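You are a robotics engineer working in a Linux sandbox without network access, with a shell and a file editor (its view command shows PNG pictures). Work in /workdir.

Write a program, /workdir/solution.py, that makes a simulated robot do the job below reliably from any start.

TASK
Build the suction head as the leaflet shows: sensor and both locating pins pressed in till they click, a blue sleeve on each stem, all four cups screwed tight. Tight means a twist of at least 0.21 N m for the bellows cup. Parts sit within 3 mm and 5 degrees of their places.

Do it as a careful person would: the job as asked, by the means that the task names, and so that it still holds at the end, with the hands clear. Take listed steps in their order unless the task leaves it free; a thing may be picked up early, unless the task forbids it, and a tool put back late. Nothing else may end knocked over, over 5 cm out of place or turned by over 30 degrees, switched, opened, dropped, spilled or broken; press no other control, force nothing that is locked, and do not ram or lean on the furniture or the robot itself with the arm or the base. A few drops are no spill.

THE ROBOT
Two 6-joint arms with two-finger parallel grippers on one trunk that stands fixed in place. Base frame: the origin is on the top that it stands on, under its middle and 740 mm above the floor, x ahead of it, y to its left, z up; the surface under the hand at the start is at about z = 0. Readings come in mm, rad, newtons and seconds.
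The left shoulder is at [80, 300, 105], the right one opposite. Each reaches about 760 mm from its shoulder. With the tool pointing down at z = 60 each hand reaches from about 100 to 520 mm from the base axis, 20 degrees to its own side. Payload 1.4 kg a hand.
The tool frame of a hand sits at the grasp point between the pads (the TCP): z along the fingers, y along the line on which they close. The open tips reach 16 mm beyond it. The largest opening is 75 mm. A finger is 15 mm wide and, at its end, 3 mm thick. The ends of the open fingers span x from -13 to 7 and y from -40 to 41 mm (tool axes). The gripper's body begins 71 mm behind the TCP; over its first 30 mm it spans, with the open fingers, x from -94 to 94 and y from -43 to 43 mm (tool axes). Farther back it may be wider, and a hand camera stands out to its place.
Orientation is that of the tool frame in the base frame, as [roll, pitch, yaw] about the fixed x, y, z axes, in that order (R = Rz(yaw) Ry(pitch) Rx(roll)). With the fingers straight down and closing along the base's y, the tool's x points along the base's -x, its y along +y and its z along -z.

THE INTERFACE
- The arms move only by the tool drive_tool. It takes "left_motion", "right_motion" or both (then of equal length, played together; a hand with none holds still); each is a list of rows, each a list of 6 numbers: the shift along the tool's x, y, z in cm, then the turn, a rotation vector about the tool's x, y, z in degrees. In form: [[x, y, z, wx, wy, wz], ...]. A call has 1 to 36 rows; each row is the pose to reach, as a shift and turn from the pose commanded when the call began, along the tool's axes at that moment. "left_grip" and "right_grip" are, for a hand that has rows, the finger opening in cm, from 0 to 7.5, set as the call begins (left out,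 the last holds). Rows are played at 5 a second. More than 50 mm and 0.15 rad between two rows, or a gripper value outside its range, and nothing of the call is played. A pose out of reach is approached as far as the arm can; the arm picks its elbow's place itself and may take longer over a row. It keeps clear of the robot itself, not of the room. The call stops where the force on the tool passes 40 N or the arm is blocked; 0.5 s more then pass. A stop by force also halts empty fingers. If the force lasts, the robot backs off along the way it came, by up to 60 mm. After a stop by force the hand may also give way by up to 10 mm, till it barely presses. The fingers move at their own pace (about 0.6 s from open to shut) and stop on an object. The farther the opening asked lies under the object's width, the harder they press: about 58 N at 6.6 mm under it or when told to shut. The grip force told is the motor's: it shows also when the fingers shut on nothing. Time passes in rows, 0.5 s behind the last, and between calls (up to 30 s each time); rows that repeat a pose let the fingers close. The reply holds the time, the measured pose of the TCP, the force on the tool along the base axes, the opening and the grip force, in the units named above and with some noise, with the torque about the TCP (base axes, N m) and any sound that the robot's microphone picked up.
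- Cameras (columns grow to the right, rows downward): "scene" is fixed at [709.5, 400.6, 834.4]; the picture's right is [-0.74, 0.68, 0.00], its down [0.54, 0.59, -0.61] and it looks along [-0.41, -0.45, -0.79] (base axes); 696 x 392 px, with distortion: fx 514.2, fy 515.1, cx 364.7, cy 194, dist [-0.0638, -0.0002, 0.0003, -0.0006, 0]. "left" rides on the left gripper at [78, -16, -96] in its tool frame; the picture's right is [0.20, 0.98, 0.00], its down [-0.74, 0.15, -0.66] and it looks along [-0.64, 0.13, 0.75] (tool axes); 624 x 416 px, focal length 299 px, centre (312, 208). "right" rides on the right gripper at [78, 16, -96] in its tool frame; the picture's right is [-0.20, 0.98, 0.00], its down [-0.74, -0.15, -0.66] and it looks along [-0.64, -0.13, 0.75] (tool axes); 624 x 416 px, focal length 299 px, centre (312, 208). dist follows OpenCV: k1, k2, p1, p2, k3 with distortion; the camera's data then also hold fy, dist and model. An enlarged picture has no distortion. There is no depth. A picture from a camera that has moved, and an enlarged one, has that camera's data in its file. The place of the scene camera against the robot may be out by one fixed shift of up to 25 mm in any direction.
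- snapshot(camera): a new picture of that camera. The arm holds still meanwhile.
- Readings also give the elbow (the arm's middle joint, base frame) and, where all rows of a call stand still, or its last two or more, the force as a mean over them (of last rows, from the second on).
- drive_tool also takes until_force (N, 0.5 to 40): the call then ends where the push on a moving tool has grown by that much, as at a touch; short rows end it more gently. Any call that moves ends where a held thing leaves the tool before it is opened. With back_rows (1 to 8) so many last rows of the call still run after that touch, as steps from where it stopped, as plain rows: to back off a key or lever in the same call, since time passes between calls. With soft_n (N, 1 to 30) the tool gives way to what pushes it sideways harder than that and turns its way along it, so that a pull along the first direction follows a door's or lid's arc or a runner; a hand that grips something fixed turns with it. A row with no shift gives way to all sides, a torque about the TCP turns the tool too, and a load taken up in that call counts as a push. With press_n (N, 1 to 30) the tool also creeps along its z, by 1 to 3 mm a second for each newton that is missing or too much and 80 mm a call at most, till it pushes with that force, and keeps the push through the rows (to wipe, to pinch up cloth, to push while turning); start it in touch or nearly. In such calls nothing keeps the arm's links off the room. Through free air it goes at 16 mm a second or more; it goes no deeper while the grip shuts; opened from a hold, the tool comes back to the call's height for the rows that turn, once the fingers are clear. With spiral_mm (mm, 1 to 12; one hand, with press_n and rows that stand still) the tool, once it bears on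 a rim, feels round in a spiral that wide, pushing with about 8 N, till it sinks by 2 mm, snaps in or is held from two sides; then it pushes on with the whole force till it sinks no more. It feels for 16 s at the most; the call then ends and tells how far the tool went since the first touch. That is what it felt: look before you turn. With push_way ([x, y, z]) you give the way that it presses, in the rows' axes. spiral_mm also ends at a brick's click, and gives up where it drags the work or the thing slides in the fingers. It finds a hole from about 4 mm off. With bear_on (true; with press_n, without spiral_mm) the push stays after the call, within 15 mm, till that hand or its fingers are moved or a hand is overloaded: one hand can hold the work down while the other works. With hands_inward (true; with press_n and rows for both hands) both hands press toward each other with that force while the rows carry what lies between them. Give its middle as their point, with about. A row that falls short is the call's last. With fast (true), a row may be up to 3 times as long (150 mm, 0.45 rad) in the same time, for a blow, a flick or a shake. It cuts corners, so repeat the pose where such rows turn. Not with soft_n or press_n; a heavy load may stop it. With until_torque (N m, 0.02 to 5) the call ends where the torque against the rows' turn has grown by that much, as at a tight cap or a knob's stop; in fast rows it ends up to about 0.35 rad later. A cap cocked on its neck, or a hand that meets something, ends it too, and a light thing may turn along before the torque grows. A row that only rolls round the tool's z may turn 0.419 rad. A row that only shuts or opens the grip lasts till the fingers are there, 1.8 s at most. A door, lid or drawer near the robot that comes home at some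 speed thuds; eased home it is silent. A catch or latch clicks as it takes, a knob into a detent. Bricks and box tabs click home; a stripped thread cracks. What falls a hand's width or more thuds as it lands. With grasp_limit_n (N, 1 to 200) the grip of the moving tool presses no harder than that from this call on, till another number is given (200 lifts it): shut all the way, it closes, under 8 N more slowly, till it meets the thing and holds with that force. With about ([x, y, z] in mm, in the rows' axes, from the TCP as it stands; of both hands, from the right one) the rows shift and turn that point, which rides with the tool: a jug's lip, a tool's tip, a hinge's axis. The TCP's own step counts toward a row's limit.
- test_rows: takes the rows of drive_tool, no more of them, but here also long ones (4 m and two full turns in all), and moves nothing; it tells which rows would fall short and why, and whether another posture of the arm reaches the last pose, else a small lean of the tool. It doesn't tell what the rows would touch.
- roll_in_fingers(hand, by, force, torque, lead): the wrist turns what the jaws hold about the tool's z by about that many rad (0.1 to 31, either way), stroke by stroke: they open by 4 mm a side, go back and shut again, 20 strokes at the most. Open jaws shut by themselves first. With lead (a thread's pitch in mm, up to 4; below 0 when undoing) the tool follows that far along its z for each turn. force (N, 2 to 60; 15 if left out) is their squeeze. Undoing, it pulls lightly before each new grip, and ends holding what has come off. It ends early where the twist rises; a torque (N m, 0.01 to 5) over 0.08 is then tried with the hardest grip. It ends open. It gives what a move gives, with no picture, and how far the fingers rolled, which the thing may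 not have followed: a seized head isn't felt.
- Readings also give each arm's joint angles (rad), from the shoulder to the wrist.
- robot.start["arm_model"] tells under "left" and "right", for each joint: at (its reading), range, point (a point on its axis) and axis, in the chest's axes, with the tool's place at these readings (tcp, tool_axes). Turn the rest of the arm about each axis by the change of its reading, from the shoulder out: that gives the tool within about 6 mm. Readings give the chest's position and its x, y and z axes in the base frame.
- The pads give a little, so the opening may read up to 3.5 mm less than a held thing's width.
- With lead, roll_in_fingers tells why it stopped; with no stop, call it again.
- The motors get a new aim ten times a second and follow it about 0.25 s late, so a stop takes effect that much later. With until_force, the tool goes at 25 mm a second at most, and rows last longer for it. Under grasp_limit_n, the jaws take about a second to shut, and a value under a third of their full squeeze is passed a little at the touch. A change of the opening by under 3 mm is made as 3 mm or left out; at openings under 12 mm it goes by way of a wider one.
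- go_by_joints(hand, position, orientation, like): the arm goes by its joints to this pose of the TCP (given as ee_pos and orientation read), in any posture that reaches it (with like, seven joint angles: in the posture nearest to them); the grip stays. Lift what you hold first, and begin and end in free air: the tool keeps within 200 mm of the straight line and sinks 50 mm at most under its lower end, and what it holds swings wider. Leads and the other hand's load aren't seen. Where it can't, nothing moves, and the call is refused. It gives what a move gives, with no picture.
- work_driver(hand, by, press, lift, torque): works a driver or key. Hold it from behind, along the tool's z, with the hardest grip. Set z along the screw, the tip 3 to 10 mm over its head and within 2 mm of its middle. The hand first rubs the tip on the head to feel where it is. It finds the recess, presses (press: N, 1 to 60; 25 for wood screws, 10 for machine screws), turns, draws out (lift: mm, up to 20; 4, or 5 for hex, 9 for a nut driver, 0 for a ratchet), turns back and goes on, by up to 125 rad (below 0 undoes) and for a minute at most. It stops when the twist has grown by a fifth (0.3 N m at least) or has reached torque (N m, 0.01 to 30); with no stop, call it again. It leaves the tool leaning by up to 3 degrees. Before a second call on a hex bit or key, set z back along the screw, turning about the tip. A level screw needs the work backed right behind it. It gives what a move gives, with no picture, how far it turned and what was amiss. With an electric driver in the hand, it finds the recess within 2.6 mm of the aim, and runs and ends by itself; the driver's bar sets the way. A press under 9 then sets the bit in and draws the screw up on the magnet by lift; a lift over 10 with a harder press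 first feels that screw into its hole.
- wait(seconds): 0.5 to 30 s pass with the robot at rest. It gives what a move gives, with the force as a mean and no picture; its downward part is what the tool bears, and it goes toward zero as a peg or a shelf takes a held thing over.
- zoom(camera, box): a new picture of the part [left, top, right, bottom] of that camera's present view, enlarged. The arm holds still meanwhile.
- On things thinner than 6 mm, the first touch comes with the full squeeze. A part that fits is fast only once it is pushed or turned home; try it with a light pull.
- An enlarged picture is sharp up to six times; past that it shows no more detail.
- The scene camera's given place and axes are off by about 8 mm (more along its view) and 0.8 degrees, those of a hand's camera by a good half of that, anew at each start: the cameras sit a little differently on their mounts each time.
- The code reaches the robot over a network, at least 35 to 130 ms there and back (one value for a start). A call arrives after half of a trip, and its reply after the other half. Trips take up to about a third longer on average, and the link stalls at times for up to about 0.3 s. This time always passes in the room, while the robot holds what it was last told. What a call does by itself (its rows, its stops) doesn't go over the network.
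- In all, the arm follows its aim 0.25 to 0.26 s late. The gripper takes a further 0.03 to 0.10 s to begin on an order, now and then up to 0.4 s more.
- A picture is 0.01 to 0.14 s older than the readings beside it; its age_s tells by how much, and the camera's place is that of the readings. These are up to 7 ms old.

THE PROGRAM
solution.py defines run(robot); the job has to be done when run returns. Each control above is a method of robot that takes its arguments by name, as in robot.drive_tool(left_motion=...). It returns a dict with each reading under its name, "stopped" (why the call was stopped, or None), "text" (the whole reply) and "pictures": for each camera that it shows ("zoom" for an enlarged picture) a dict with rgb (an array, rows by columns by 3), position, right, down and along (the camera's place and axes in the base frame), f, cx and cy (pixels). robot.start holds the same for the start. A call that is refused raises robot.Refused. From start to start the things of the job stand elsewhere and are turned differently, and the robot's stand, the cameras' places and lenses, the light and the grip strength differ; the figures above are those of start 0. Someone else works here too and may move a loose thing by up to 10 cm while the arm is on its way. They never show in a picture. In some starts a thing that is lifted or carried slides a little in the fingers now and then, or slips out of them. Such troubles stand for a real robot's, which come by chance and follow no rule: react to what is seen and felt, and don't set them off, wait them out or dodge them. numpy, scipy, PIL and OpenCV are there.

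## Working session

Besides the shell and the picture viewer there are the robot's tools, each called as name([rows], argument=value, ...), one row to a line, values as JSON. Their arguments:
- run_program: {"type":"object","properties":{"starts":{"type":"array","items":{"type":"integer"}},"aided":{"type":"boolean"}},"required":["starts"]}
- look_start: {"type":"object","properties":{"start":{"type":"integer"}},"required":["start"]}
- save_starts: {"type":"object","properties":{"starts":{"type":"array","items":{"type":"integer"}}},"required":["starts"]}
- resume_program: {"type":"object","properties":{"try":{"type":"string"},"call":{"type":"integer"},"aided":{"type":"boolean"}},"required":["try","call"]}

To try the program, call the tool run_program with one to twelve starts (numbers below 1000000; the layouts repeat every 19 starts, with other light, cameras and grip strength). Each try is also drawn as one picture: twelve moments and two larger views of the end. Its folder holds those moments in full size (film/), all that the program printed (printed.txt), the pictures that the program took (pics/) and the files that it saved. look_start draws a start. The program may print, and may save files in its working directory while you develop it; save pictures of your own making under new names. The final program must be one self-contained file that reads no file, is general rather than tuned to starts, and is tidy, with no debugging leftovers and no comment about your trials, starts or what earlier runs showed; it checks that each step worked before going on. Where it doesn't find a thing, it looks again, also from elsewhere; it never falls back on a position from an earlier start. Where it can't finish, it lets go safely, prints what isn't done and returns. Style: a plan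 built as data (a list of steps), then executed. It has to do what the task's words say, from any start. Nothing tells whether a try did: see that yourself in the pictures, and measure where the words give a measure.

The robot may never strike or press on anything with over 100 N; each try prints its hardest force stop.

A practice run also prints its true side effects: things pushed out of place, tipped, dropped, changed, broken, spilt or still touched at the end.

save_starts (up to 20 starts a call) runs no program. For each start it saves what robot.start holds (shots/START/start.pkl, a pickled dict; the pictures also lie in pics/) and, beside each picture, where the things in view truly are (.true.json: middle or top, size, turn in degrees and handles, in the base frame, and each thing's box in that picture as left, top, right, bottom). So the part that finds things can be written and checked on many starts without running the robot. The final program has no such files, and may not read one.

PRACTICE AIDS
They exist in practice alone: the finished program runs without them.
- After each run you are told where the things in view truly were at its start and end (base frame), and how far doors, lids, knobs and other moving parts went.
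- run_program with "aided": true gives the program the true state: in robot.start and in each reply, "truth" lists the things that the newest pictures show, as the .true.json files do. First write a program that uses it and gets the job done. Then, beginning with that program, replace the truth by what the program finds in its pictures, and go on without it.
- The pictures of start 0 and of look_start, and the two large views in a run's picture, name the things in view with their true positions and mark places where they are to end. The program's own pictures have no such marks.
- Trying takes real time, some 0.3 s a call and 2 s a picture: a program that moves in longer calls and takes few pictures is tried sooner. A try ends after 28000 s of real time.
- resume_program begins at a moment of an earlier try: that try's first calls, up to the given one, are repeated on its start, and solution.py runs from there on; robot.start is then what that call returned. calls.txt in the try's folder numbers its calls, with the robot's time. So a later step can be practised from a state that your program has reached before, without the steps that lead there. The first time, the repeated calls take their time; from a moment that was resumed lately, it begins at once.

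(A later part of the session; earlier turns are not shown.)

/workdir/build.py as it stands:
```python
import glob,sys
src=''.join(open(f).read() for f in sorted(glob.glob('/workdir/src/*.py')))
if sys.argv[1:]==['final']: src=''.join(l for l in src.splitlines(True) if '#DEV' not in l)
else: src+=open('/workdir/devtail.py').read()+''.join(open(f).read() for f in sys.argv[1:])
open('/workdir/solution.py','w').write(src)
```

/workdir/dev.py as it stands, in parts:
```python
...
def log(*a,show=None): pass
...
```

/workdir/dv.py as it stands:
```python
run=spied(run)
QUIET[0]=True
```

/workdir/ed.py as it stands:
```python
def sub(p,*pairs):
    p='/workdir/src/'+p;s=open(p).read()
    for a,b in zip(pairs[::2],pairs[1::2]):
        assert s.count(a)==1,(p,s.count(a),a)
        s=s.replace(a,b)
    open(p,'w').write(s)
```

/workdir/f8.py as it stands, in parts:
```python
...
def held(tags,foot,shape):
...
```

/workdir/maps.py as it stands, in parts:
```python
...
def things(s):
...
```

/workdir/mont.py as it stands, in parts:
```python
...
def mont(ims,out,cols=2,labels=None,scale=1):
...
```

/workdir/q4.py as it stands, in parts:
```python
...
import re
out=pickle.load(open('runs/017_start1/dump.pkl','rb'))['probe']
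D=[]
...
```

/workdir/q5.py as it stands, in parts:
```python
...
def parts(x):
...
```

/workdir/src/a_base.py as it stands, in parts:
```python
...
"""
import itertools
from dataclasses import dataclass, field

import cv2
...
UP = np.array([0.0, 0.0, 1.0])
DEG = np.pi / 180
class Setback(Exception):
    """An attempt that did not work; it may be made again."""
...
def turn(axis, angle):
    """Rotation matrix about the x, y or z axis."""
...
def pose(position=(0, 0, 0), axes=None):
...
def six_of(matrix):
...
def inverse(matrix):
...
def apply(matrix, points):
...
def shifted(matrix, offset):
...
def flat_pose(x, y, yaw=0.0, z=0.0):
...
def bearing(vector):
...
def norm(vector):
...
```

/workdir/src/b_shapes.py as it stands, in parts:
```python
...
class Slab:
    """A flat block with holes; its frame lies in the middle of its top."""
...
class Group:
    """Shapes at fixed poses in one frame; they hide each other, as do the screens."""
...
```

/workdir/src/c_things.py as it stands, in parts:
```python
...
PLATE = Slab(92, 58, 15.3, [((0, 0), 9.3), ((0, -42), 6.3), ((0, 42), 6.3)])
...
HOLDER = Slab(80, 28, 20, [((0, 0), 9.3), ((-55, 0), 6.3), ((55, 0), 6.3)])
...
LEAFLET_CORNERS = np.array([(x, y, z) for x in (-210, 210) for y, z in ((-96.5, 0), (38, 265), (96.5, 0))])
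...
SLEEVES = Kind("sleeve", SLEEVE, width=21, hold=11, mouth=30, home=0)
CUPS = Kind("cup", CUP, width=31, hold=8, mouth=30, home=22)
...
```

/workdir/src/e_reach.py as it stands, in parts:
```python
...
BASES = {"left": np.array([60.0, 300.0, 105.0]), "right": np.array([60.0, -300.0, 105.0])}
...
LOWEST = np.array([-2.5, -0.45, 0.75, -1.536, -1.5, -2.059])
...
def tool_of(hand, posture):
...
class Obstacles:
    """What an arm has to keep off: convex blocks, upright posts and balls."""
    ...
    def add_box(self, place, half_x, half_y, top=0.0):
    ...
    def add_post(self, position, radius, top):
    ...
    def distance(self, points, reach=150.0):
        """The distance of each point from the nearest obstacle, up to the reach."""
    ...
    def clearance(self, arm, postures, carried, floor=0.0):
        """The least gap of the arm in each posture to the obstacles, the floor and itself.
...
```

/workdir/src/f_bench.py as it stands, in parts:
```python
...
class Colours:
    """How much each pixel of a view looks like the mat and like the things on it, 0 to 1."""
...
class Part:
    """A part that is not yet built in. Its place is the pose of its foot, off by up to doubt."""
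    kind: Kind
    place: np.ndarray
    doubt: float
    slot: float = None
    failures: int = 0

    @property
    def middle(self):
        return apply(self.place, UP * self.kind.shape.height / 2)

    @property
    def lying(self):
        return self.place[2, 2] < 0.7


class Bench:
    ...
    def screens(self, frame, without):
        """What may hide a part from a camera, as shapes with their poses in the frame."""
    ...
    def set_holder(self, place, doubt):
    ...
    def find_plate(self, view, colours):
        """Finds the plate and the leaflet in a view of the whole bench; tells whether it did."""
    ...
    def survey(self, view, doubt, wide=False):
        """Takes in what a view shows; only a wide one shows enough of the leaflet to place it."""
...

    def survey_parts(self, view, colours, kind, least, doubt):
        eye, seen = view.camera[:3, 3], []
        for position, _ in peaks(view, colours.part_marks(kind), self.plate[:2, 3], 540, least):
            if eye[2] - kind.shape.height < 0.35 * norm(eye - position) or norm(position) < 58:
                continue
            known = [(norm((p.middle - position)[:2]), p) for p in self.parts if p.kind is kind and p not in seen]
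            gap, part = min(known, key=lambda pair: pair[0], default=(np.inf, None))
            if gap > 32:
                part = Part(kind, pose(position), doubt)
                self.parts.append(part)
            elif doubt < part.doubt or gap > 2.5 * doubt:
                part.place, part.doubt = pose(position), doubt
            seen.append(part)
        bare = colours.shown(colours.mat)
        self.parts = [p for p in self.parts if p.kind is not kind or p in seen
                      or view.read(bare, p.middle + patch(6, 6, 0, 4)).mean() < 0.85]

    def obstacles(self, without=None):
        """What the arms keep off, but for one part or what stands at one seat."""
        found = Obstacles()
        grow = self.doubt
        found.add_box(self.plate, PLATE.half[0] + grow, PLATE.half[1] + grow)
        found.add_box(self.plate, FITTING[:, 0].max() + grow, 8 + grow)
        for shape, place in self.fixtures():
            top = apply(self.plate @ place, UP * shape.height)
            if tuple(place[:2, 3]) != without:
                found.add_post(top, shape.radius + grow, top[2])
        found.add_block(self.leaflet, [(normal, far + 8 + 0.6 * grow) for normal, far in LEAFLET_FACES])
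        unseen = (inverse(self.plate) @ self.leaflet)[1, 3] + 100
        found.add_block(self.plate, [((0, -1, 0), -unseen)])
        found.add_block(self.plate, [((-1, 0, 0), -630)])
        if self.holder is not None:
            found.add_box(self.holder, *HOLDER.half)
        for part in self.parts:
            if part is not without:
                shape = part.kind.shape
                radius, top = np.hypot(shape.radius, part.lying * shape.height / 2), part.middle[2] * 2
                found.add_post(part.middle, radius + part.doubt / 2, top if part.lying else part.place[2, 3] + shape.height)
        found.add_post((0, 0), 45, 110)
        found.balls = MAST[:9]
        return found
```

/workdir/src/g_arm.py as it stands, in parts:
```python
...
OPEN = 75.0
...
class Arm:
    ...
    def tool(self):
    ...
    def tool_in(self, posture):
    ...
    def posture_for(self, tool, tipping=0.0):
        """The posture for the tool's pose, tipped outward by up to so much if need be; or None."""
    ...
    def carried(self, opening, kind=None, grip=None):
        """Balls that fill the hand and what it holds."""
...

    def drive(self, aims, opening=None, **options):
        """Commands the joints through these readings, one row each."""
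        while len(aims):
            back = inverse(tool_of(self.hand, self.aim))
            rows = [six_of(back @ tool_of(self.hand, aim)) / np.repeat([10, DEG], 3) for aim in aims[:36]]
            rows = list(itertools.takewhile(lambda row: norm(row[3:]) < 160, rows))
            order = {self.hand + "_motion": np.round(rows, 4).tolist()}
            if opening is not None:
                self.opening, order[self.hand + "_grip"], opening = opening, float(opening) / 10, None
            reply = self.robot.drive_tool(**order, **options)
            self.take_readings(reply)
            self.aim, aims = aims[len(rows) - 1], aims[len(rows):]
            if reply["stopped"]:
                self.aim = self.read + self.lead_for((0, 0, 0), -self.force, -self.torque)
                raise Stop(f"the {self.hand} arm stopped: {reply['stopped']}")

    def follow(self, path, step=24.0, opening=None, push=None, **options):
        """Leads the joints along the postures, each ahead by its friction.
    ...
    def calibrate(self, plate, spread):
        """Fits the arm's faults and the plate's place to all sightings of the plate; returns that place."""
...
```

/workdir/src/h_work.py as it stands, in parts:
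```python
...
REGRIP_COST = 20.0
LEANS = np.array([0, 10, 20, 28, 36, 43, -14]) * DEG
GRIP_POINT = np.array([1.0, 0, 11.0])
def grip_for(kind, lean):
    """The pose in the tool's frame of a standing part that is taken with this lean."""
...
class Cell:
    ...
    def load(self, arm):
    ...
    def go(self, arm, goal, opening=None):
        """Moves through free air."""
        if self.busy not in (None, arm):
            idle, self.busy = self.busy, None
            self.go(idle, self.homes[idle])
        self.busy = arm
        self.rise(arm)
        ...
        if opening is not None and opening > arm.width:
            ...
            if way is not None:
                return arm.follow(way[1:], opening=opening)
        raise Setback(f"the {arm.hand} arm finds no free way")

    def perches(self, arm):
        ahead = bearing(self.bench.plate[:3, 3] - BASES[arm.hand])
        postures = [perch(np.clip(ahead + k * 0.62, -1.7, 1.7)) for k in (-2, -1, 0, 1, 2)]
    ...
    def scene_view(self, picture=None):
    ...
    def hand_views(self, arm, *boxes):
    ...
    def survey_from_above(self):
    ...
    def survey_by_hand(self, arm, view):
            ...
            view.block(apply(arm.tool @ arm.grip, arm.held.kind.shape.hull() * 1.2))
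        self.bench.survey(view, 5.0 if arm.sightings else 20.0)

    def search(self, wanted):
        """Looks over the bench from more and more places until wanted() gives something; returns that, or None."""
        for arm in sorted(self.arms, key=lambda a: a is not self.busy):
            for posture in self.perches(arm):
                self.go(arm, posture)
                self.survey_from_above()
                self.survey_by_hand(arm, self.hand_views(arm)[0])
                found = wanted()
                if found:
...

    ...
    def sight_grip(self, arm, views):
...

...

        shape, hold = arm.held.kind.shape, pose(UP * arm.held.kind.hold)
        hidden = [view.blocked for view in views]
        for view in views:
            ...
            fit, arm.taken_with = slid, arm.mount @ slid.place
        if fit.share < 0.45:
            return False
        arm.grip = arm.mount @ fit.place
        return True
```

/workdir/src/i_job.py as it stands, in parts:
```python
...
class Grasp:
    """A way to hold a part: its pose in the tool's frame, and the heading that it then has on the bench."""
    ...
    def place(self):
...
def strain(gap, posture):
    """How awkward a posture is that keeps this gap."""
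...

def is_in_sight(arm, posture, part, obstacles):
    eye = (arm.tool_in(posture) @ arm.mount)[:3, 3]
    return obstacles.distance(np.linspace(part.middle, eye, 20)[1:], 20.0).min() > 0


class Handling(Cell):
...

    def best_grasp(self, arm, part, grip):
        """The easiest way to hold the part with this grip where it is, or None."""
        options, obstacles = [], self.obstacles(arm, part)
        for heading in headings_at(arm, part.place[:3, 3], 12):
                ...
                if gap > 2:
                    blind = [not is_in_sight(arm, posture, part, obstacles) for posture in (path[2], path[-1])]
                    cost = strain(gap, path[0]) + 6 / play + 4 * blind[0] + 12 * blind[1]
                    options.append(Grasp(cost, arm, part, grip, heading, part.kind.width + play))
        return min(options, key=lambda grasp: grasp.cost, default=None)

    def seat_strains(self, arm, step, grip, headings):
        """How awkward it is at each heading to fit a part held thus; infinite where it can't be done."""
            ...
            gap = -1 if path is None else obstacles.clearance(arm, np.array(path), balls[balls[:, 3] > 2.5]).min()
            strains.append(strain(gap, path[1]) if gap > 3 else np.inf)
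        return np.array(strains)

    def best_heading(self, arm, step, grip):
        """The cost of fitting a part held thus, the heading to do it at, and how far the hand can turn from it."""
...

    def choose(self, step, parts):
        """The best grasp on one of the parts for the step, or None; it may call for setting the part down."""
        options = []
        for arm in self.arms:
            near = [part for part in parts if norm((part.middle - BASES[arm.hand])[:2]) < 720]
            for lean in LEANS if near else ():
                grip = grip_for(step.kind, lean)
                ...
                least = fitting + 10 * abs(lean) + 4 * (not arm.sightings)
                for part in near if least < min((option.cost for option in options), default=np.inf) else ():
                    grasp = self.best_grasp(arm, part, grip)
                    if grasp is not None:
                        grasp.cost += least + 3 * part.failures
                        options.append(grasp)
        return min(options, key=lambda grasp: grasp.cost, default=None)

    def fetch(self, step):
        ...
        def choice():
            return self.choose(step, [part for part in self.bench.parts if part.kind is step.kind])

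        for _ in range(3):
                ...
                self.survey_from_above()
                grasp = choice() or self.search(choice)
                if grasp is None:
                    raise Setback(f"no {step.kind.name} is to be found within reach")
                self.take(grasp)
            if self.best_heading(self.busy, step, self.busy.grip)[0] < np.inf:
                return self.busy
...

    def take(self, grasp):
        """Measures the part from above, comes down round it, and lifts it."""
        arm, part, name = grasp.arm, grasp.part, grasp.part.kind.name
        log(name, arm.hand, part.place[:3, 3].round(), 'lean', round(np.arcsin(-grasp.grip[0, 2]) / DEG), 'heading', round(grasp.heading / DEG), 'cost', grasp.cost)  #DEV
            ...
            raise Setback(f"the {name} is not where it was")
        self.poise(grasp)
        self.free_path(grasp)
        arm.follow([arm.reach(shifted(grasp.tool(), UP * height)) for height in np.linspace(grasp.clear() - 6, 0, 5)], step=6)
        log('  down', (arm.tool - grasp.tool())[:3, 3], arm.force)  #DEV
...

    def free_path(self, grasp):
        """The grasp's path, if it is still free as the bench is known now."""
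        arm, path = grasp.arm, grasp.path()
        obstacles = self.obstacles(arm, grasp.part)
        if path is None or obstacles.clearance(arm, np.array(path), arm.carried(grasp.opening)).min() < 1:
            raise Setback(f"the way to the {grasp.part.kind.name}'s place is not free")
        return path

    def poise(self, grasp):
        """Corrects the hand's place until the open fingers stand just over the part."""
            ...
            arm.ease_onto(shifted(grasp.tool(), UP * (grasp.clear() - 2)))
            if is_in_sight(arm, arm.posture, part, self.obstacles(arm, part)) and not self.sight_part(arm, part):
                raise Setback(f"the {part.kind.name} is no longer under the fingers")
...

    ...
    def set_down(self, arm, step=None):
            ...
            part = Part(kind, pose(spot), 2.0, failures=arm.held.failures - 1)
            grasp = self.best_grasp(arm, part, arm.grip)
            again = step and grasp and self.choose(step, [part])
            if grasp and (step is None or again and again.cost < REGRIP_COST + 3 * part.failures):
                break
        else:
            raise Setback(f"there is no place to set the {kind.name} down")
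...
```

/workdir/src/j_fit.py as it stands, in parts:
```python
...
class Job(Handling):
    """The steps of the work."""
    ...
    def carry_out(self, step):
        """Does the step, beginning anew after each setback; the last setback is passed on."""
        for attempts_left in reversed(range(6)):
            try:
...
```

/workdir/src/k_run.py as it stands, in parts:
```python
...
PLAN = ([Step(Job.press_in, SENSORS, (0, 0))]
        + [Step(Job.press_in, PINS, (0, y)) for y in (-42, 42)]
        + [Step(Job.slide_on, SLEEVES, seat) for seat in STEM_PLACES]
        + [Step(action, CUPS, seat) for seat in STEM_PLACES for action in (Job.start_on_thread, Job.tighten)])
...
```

```bash
cd /workdir && python - <<'E'
import pickle,re
out=pickle.load(open('runs/017_start1/dump.pkl','rb'))['probe']
print([t for _,_,t,_ in out if 'body' in t][3:6])
from ed import sub
sub('a_base.py','import itertools\n','import itertools\nimport re\n')
sub('g_arm.py','''    def drive(self, aims, opening=None, **options):
        """Commands the joints through these readings, one row each."""
        while len(aims):
            back = inverse(tool_of(self.hand, self.aim))
            rows = [six_of(back @ tool_of(self.hand, aim)) / np.repeat([10, DEG], 3) for aim in aims[:36]]
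            rows = list(itertools.takewhile(lambda row: norm(row[3:]) < 160, rows))
            order = {self.hand + "_motion": np.round(rows, 4).tolist()}
''','''    def rows_to(self, aims):
        back = inverse(tool_of(self.hand, self.aim))
        return [(six_of(back @ tool_of(self.hand, aim)) / np.repeat([10, DEG], 3)).round(4).tolist() for aim in aims]

    def is_let_through(self, path):
        """Whether the robot, which keeps clear of its own body, would let the arm follow the postures."""
        lead_in = np.linspace(self.posture, path[0], 9)[1:]
        text = self.robot.test_rows(**{self.hand + "_motion": self.rows_to([*lead_in, *path] - self.faults[0])})["text"]
        short = re.findall(r"\\d+", text.partition("fall short:")[2].partition("(")[0])
        return all(int(row) <= len(lead_in) for row in short)

    def drive(self, aims, opening=None, **options):
        """Commands the joints through these readings, one row each."""
        while len(aims):
            rows = list(itertools.takewhile(lambda row: norm(row[3:]) < 160, self.rows_to(aims[:36])))
            order = {self.hand + "_motion": rows}
''')
sub('f_bench.py','''        found.add_post((0, 0), 45, 110)
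''','''        for base in BASES.values():
            found.add_box(pose((base[0], base[1], 50)), 48, 112)
        found.add_post((0, 0), 52, 55)
        found.add_post((0, 0), 46, 125)
''','''    failures: int = 0
''','''    failures: int = 0
    barred: tuple = ()
''','''            if eye[2] - kind.shape.height < 0.35 * norm(eye - position) or norm(position) < 58:
                continue
''','''            if eye[2] - kind.shape.height < 0.35 * norm(eye - position) or not self.is_on_table(position):
                continue
''','''    def survey_parts(self''','''    def is_on_table(self, position):
        """Whether a loose part can stand there: ahead of the robot, beside its feet, and not far from the plate."""
        x, y, _ = apply(inverse(self.plate), position)
        on_foot = norm(position[:2]) < 58 or abs(position[0] - 60) < 44 and abs(abs(position[1]) - 300) < 108
        return position[0] > -60 and not on_foot and abs(x) < 480 and -340 < y < 300

    def survey_parts(self''')
sub('h_work.py','''                return arm.follow(way[1:], opening=opening)
        raise Setback(f"the {arm.hand} arm finds no free way")
''','''                arm.follow(way[1:], opening=opening)
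                break
        if way is None or norm((arm.tool - arm.tool_in(goal))[:3, 3]) > 25:
            raise Setback(f"the {arm.hand} arm finds no free way")
''','''        self.bench.survey(view, 5.0 if arm.sightings else 20.0)
''','''        self.bench.survey(view, 5.0)
''','''        for arm in sorted(self.arms, key=lambda a: a is not self.busy):
            for posture in self.perches(arm):
                self.go(arm, posture)
                self.survey_from_above()
                self.survey_by_hand(arm, self.hand_views(arm)[0])
''','''        for arm in sorted(self.arms, key=lambda a: (not a.sightings, a is not self.busy)):
            if not arm.sightings:
                self.calibrate(arm)
            for posture in self.perches(arm):
                self.go(arm, posture, OPEN)
                self.survey_from_above()
                self.survey_by_hand(arm, self.hand_views(arm)[0])
''','''        shape, hold = arm.held.kind.shape, pose(UP * arm.held.kind.hold)
        hidden =''','''        hold = pose(UP * arm.held.kind.hold)
        shape = Group([(arm.held.kind.shape, np.eye(4))], self.bench.screens(arm.tool @ arm.grip, ()))
        hidden =''','''        if fit.share < 0.45:
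            return False
        arm.grip = arm.mount @ fit.place
        return True
''','''        if fit.share > 0.45:
            arm.grip = arm.mount @ fit.place
        return fit.share > 0.45
''')
sub('i_job.py','''def is_in_sight(arm, posture, part, obstacles):
    eye = (arm.tool_in(posture) @ arm.mount)[:3, 3]
    return obstacles.distance(np.linspace(part.middle, eye, 20)[1:], 20.0).min() > 0
''','''def is_in_sight(arm, posture, point, obstacles):
    eye = (arm.tool_in(posture) @ arm.mount)[:3, 3]
    return obstacles.distance(np.linspace(point, eye, 20)[1:], 20.0).min() > 0
''','''    def best_grasp(self, arm, part, grip):
        """The easiest way to hold the part with this grip where it is, or None."""
''','''    def grasps(self, arm, part, grip):
        """The ways to hold the part with this grip where it is, the easiest first."""
''','not is_in_sight(arm, posture, part, obstacles) for','not is_in_sight(arm, posture, part.middle, obstacles) for',
'        return min(options, key=lambda grasp: grasp.cost, default=None)\n\n    def seat_strains','        return sorted(options, key=lambda grasp: grasp.cost)\n\n    def seat_strains',
'''            strains.append(strain(gap, path[1]) if gap > 3 else np.inf)
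''','''            blind = gap > 3 and not is_in_sight(arm, path[1], position + UP * (rise - 3), obstacles)
            strains.append(strain(gap, path[1]) + 2 * blind if gap > 3 else np.inf)
''','''    def choose(self, step, parts):
        """The best grasp on one of the parts for the step, or None; it may call for setting the part down."""
        options = []
        for arm in self.arms:
            near = [part for part in parts if norm((part.middle - BASES[arm.hand])[:2]) < 720]
''','''    def choices(self, step, parts, arms, margin=0.0):
        """Grasps on the parts for the step, the best first; they may call for setting the part down.

        Grasps that cost more than the margin over the best one may be left out.
        """
        options = []
        for arm in arms:
            near = [part for part in parts if norm((part.middle - BASES[arm.hand])[:2]) < 720 and arm not in part.barred]
''','''                for part in near if least < min((option.cost for option in options), default=np.inf) else ():
                    grasp = self.best_grasp(arm, part, grip)
                    if grasp is not None:
                        grasp.cost += least + 3 * part.failures
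                        options.append(grasp)
        return min(options, key=lambda grasp: grasp.cost, default=None)
''','''                for part in near if not options or least < options[0].cost + margin else ():
                    for grasp in self.grasps(arm, part, grip):
                        grasp.cost += least + 3 * part.failures
                        options.append(grasp)
                options.sort(key=lambda grasp: grasp.cost)
        return options
''','''            return self.choose(step, [part for part in self.bench.parts if part.kind is step.kind])
''','''            return self.choices(step, [part for part in self.bench.parts if part.kind is step.kind], self.arms)
''','''                grasp = choice() or self.search(choice)
                if grasp is None:
                    raise Setback(f"no {step.kind.name} is to be found within reach")
                self.take(grasp)
''','''                grasps = choice() or self.search(choice)
                if not grasps:
                    raise Setback(f"no {step.kind.name} is to be found within reach")
                self.take(self.approach(step, grasps[0]))
''','''    def take(self, grasp):
        """Measures the part from above, comes down round it, and lifts it."""
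''','''    def approach(self, step, grasp):
        """Measures the part from above; returns this grasp, or a better one for the part as it then is known."""
''','''        self.poise(grasp)
        self.free_path(grasp)
''','''        if self.is_feasible(grasp):
            return grasp
        for grasp in filter(self.is_feasible, self.choices(step, [part], [arm], np.inf)[:80]):
            log('! other grasp', round(np.arcsin(-grasp.grip[0, 2]) / DEG), 'heading', round(grasp.heading / DEG), 'cost', grasp.cost)  #DEV
            self.go(arm, grasp.path()[-1], grasp.opening)
            return grasp
        part.barred += (arm,)
        raise Setback(f"the {arm.hand} hand cannot get at the {name}")

    def is_feasible(self, grasp):
        """Whether the grasp's path is free, also of the robot's body if the hand is a little off."""
        arm, path = grasp.arm, grasp.path()
        if not self.is_free(grasp):
            return False
        near = [arm.posture_for(shifted(grasp.tool(), 4 * turn("z", k * np.pi / 2)[:, 0] - 3 * UP)) for k in range(4)]
        return arm.is_let_through(path[::-1] + [posture for posture in near if posture is not None])

    def is_free(self, grasp):
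        arm, path = grasp.arm, grasp.path()
        obstacles = self.obstacles(arm, grasp.part)
        return path is not None and obstacles.clearance(arm, np.array(path), arm.carried(grasp.opening)).min() > 1

    def take(self, grasp):
        """Comes down round the part, grips it and lifts it."""
        arm, part, name = grasp.arm, grasp.part, grasp.part.kind.name
        self.poise(grasp)
        self.free_path(grasp)
''','''        arm, path = grasp.arm, grasp.path()
        obstacles = self.obstacles(arm, grasp.part)
        if path is None or obstacles.clearance(arm, np.array(path), arm.carried(grasp.opening)).min() < 1:
            raise Setback(f"the way to the {grasp.part.kind.name}'s place is not free")
        return path
''','''        if not self.is_free(grasp):
            raise Setback(f"the way to the {grasp.part.kind.name}'s place is not free")
        return grasp.path()
''','is_in_sight(arm, arm.posture, part, self.obstacles(arm, part))','is_in_sight(arm, arm.posture, part.middle, self.obstacles(arm, part))',
'''            grasp = self.best_grasp(arm, part, arm.grip)
            again = step and grasp and self.choose(step, [part])
            if grasp and (step is None or again and again.cost < REGRIP_COST + 3 * part.failures):
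                break
''','''            grasps = self.grasps(arm, part, arm.grip)
            again = step and grasps and self.choices(step, [part], self.arms)
            if grasps and (step is None or again and again[0].cost < REGRIP_COST + 3 * part.failures):
                grasp = grasps[0]
                break
''')
sub('j_fit.py','reversed(range(6))','reversed(range(8))')
E
cat > t3.py <<'E'
from dev import *
from maps import things
import time,types
def world(s):
    d=pickle.load(open(f'shots/{s}/start.pkl','rb'));J=Job(types.SimpleNamespace(start=d));B=J.bench
    v=J.scene_view(d['pictures']['scene']);B.find_plate(v,Colours(v));T={(t['name'],tuple(np.round(np.array(t['centre'])/8))):t for t in things(s)+things(s+19)}.values();B.doubt=0
    for t in T:
        k={'spacer sleeve':SLEEVES,'bellows cup':CUPS}.get(t['name'])
        if k and all(norm(p.place[:2,3]-t['centre'][:2])>15 for p in B.parts):B.parts.append(Part(k,flat_pose(*t['centre'][:2]),1))
    pins=[np.array(t['centre']) for t in T if t['name']=='locating pin'];sen=[np.array(t['centre']) for t in T if t['name']=='part sensor'][0]
    B.set_holder(flat_pose(*sen[:2],bearing(pins[0]-sen),20),1)
    e=[t for t in T if t['name']=='leaflet']
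    if e: sh=np.r_[np.array(e[0]['centre'][:2])-B.leaflet[:2,3],0];B.leaflet=shifted(B.leaflet,sh);B.plate=shifted(B.plate,sh*.8)
    for a in J.arms:a.read=J.homes[a]
    main=min(J.arms,key=lambda a:norm(B.plate[:3,3]-BASES[a.hand]));main.sightings=[1]
    return J,B,main
if __name__=='__main__':
  for s in [int(a) for a in sys.argv[1:]] or range(19):
    J,B,main=world(s);o=[];t0=time.time()
    for st in PLAN:
        if st.action is Job.tighten: continue
        g=J.choices(st,[p for p in B.parts if p.kind is st.kind],J.arms)
        if not g:o.append('NONE')
        else:
            g=g[0];c,h,sp=J.best_heading(g.arm,st,g.grip);g.arm.sightings=[1]
            o.append(f"{g.arm.hand[0]}{np.arcsin(-g.grip[0,2])/DEG:.0f}:{g.cost:.0f}/{c:.0f}"+(f'({sp/DEG:.0f})' if sp else ''));B.parts.remove(g.part)
        B.built[st.kind,st.seat]=st.kind.home
    print(s,' '.join(o),f'{time.time()-t0:.0f}s',flush=True)
E
(python t3.py 0 1 2 3 4 5 6 7 8 > v/o1.txt &  python t3.py 9 10 11 12 13 14 15 16 17 18 > v/o2.txt; wait); cat v/o1.txt v/o2.txt
```

```text
["left hand would fall short: row 2, 3, 4, 5, 6, 7, 8, 9, 10, 11, 12, 13, 14, 15, 16, 17, 18, 19, 20, 21, 22, 23, 24, 25, 26, 27, 28, 29, 30, 31, 32, 33, 34, 35 (row 2: the arm would meet the robot's body; short by 11.0 mm and 0.035 rad; no clear posture reaches the last pose from here; it does with the tool turned by [0.122, 0.506, 0.0] rad about the base axes)", "left hand would fall short: row 16, 17, 18, 19, 20, 21, 22, 23, 24, 25, 26, 27, 28, 29, 30, 31, 32, 33, 34, 35 (row 16: the arm would meet the robot's body; short by 3.0 mm and 0.0 rad; no clear posture reaches the last pose from here)", "left hand would fall short: row 32, 33, 34, 35 (row 32: the arm would meet the robot's body; short by 4.0 mm and 0.0 rad; no clear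 posture reaches the last pose from here; it does with the tool turned by [0.192, 0.175, 0.0] rad about the base axes)"]
0 r-0:2/1 r-0:3/1 r-0:3/1 r20:5/1 r-0:3/1 l-0:6/1 r28:7/1 r20:7/3(112) r10:6/3(144) r43:11/2(144) NONE 5s
1 r-0:2/1 r-0:3/2 r-0:2/1 r-0:2/1 r-0:2/1 r-0:2/1 r-0:2/1 r-0:4/2(144) r-0:4/2(144) r-0:4/2(144) r-0:4/2(144) 4s
2 r-0:2/1 r-0:3/1 r-14:6/1 r-0:2/1 r-0:2/1 r-0:2/1 r-0:2/1 r-0:4/3(144) r-0:4/3(136) r-0:4/2(144) r28:9/3(144) 4s
3 l-0:3/1 l-0:3/2 l-0:5/1 l-0:2/1 l-0:2/1 l-0:3/1 l-14:7/1 l-0:4/2(136) l-0:4/3(144) l-0:4/2(136) l-0:6/3(144) 5s
4 l36:9/1 r-0:7/2 r-14:7/2 l-0:2/1 l-0:2/1 l-0:3/1 l36:9/1 l-0:4/3(136) l-0:5/3(128) l-0:4/2(144) r20:7/3(128) 5s
5 r28:7/1 r-14:5/1 r36:9/1 r-0:2/1 r-0:2/1 r-0:2/1 NONE r-0:4/3(144) r-0:4/3(136) r-0:4/2(144) r-0:5/3(144) 5s
6 r20:6/1 r-0:3/1 r28:8/1 r-0:2/1 r-0:2/1 r-0:3/1 r-0:4/1 r-0:4/2(144) r-0:4/3(136) r-0:4/2(144) r-0:5/3(144) 5s
7 r-0:3/1 r-0:3/1 r-14:6/1 r-0:2/1 r-0:2/1 r-0:2/1 r-0:2/1 r-0:4/2(144) r-0:4/3(136) r-0:4/2(144) r-0:5/3(144) 4s
8 r-0:3/1 r-0:3/1 r-0:3/1 r-0:2/1 r-0:2/1 r-0:2/1 r-0:2/1 r-0:4/3(144) r-0:4/3(136) r-0:4/2(144) r20:7/2(144) 4s
9 r-0:3/1 r-0:3/1 r28:8/1 r-0:2/1 r-0:2/1 r-0:2/1 r-0:3/1 r-0:4/2(144) r-0:4/3(136) r-0:4/2(144) r20:7/2(144) 4s
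10 r-0:3/1 r-0:3/1 r-14:6/1 r-0:2/1 r-0:2/1 r-0:3/1 l-14:30/inf r-0:4/2(144) r-0:4/3(136) r-0:4/2(144) r28:9/3(144) 4s
11 r-0:2/1 r-0:3/1 r-14:6/1 r-0:2/1 r-0:2/1 r-0:2/1 r-0:2/1 r-0:4/2(144) r-0:4/3(136) r-0:4/2(144) r-0:4/3(144) 5s
12 r-0:3/1 r-0:3/1 r-0:2/1 r-0:2/1 r-0:2/1 r-0:2/1 l-14:34/inf r-0:3/2(144) r-0:4/3(144) r-0:4/3(144) r-0:4/3(144) 5s
13 r36:8/1 r28:7/1 r43:10/1 r-0:2/1 r-0:2/1 r-0:2/1 NONE r-0:4/2(144) r-0:5/3(144) r-0:4/2(144) r20:7/2(144) 5s
14 r-0:2/1 r-0:3/1 r28:8/2 r-0:2/1 r-0:2/1 r-0:2/1 NONE r-0:4/2(144) r-0:4/3(136) r-0:3/2(144) r-0:4/3(144) 5s
15 r-0:2/1 r-0:3/1 r28:8/1 r-0:2/1 r-0:2/1 r-0:2/1 r-0:3/1 r-0:4/2(144) r-0:4/3(136) r-0:4/2(144) r28:9/3(144) 5s
16 r28:7/1 r-14:5/1 r36:9/1 r-0:2/1 r-0:2/1 r-0:2/1 r-0:3/1 r-0:4/2(144) r-0:4/3(136) r-0:4/2(144) r10:6/3(144) 5s
17 r-0:2/1 r-0:3/1 r20:6/1 r-0:2/1 r-0:2/1 r-0:2/1 r-0:2/1 r-0:3/2(144) r-0:4/3(144) r-0:4/2(128) r-0:4/3(144) 4s
18 l-0:2/1 l-0:3/1 l-0:2/1 l-0:2/1 l-0:2/1 l-0:2/1 l-0:2/1 l-0:4/2(144) l-0:4/2(144) l-0:3/2(144) NONE 3s
```

```bash
cd /workdir && cat > t5.py <<'E'
from t3 import *
ims=[]
for s in [int(a) for a in sys.argv[1:]]:
    J,B,main=world(s);im=np.full((440,440,3),255,np.uint8);sc=.42
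    P=lambda p:(int(220-p[1]*sc),int(370-p[0]*sc))
    poly=lambda pts,c:cv2.polylines(im,[np.array([P(p) for p in pts])],True,c,1)
    poly(apply(B.plate,PLATE.corners),(255,140,0));poly(apply(B.holder,HOLDER.corners),(120,120,120));poly(apply(B.leaflet,LEAFLET_CORNERS[[0,2,5,3]]),(0,160,0));poly(apply(B.leaflet,LEAFLET_CORNERS[[1,4]]),(0,160,0))
    for b in BASES.values(): poly(b+Slab(38,102,1,[]).corners,(0,0,0))
    cv2.circle(im,P((0,0)),int(48*sc),(0,0,0))
    for p in B.parts:
        ok=[bool(J.grasps(a,p,grip_for(p.kind,l))) for a in J.arms for l in LEANS]
        cv2.circle(im,P(p.middle),int(p.kind.width/2*sc)+1,{SLEEVES:(0,0,255),CUPS:(0,0,0)}.get(p.kind,(120,120,120)),-1)
        if sum(ok)<3: cv2.circle(im,P(p.middle),14,(255,0,0));print(s,p.kind.name,p.middle.round(),np.array(ok,int),apply(inverse(B.leaflet),p.middle).round())
    print(s,[sum(p.kind is k for p in B.parts) for k in(SLEEVES,CUPS)]);ims.append(im)
mont(ims,'v/a.png',3,sys.argv[1:])
E
python t5.py 0 5 10 12 13 14 18 4 16
```

```text
0 cup [623.  10.  19.] [0 0 0 0 0 0 0 0 0 0 0 0 0 0] [-205. -341.   19.]
0 cup [616. -59.  19.] [0 0 0 0 0 0 0 0 0 0 0 0 1 0] [-195. -272.   19.]
0 [4, 4]
5 sleeve [ 441. -274.   11.] [0 0 0 0 0 0 0 0 0 0 0 0 0 0] [  98. -259.   11.]
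5 locating pin [ 609. -372.   37.] [0 0 0 0 0 0 0 0 0 0 0 1 1 0] [ 287. -214.   37.]
5 [4, 4]
10 sleeve [ 251. -133.   11.] [0 0 0 0 0 0 1 0 0 0 0 0 0 0] [ -91. -311.   11.]
10 [4, 4]
12 sleeve [ 292. -149.   11.] [1 0 0 0 0 0 1 0 0 0 0 0 0 0] [  35. -298.   11.]
12 [4, 4]
13 sleeve [ 249. -192.   11.] [0 0 0 0 0 0 0 0 0 0 0 0 0 0] [ -59. -247.   11.]
13 locating pin [ 665. -342.   37.] [0 0 0 0 0 0 0 0 0 0 0 0 1 0] [ 371. -146.   37.]
13 sensor [ 623. -306.   36.] [0 0 0 0 0 0 0 0 0 0 0 1 1 0] [ 317. -139.   36.]
13 [4, 4]
14 sleeve [ 263. -201.   11.] [0 0 0 0 0 0 0 0 0 0 0 0 0 0] [ -55. -345.   11.]
14 [4, 4]
18 [4, 3]
4 [4, 4]
16 locating pin [ 635. -390.   37.] [0 0 0 0 0 0 0 0 0 0 0 1 1 0] [412. -53.  37.]
16 [4, 4]
```

View /workdir/v/a.png

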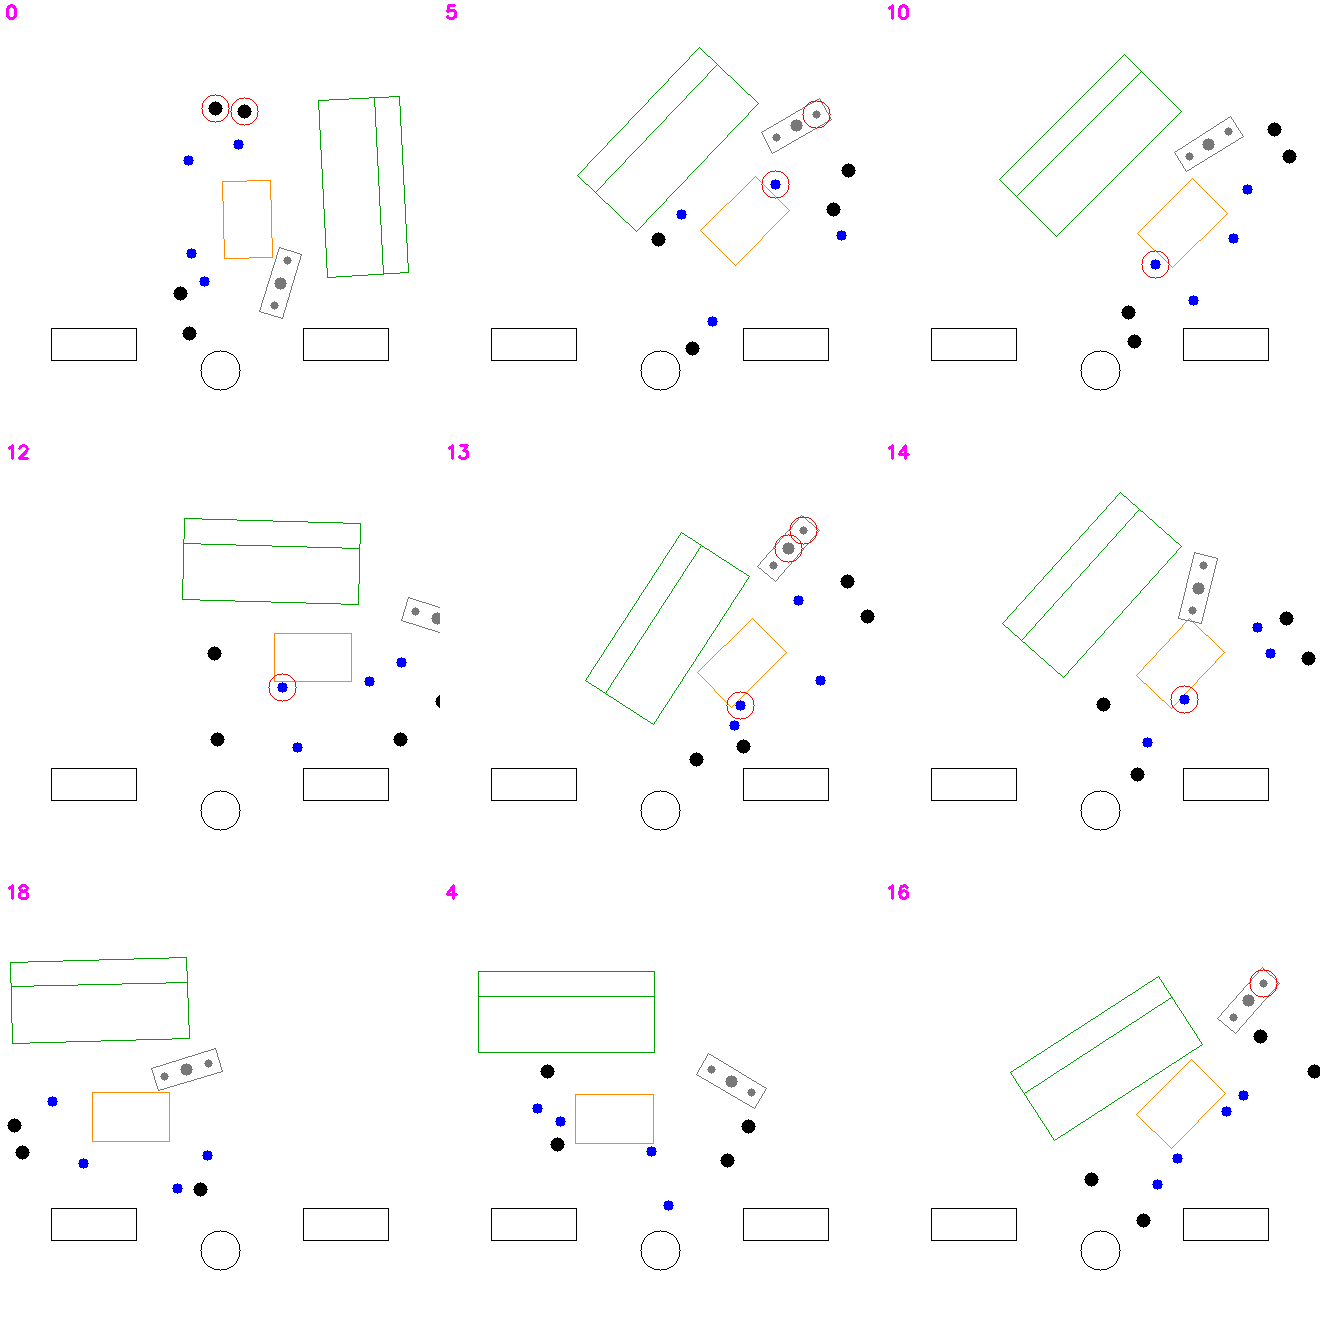

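```bash
cd /workdir && cat > t6.py <<'E'
from t3 import *
J,B,main=world(0);arm=J.arms[0]
for low in (0.75,0.65,0.55):
  LOWEST[2]=low;o=[]
  for lean in (36,43,46,48,50,53):
    best=0
    for r in range(560,700,2):
        p=Part(CUPS,pose(BASES['left']*(1,1,0)+(r,0,0)),1);g=Grasp(0,arm,p,grip_for(CUPS,lean*DEG),0,45);path=g.path()
        if path is None:break
        best=r;gap=Obstacles().clearance(arm,np.array(path),arm.carried(45)).min();q=path
    o.append(f'{lean}:{best}({gap:.0f})')
  print(low,o,np.array(q)[:,2],np.array(q)[:,3])
E
python t6.py
```

```text
0.75 ['36:594(15)', '43:626(16)', '46:640(11)', '48:648(6)', '50:656(2)', '53:670(-6)'] [0.89 0.84 0.79 0.82 0.84] [0.28 0.33 0.4  0.38 0.36]
0.65 ['36:600(15)', '43:632(16)', '46:646(11)', '48:654(6)', '50:664(2)', '53:676(-6)'] [0.81 0.76 0.69 0.73 0.76] [0.31 0.37 0.44 0.42 0.4 ]
0.55 ['36:606(15)', '43:638(16)', '46:652(11)', '48:660(6)', '50:668(2)', '53:682(-6)'] [0.73 0.66 0.58 0.63 0.66] [0.35 0.42 0.5  0.47 0.44]
```

```bash
cd /workdir && python - <<'E'
from ed import sub
sub('h_work.py','[0, 10, 20, 28, 36, 43, -14]','[0, 10, 20, 28, 36, 43, 48, -14]')
E
python build.py dv.py
```

```text
(no output)
```

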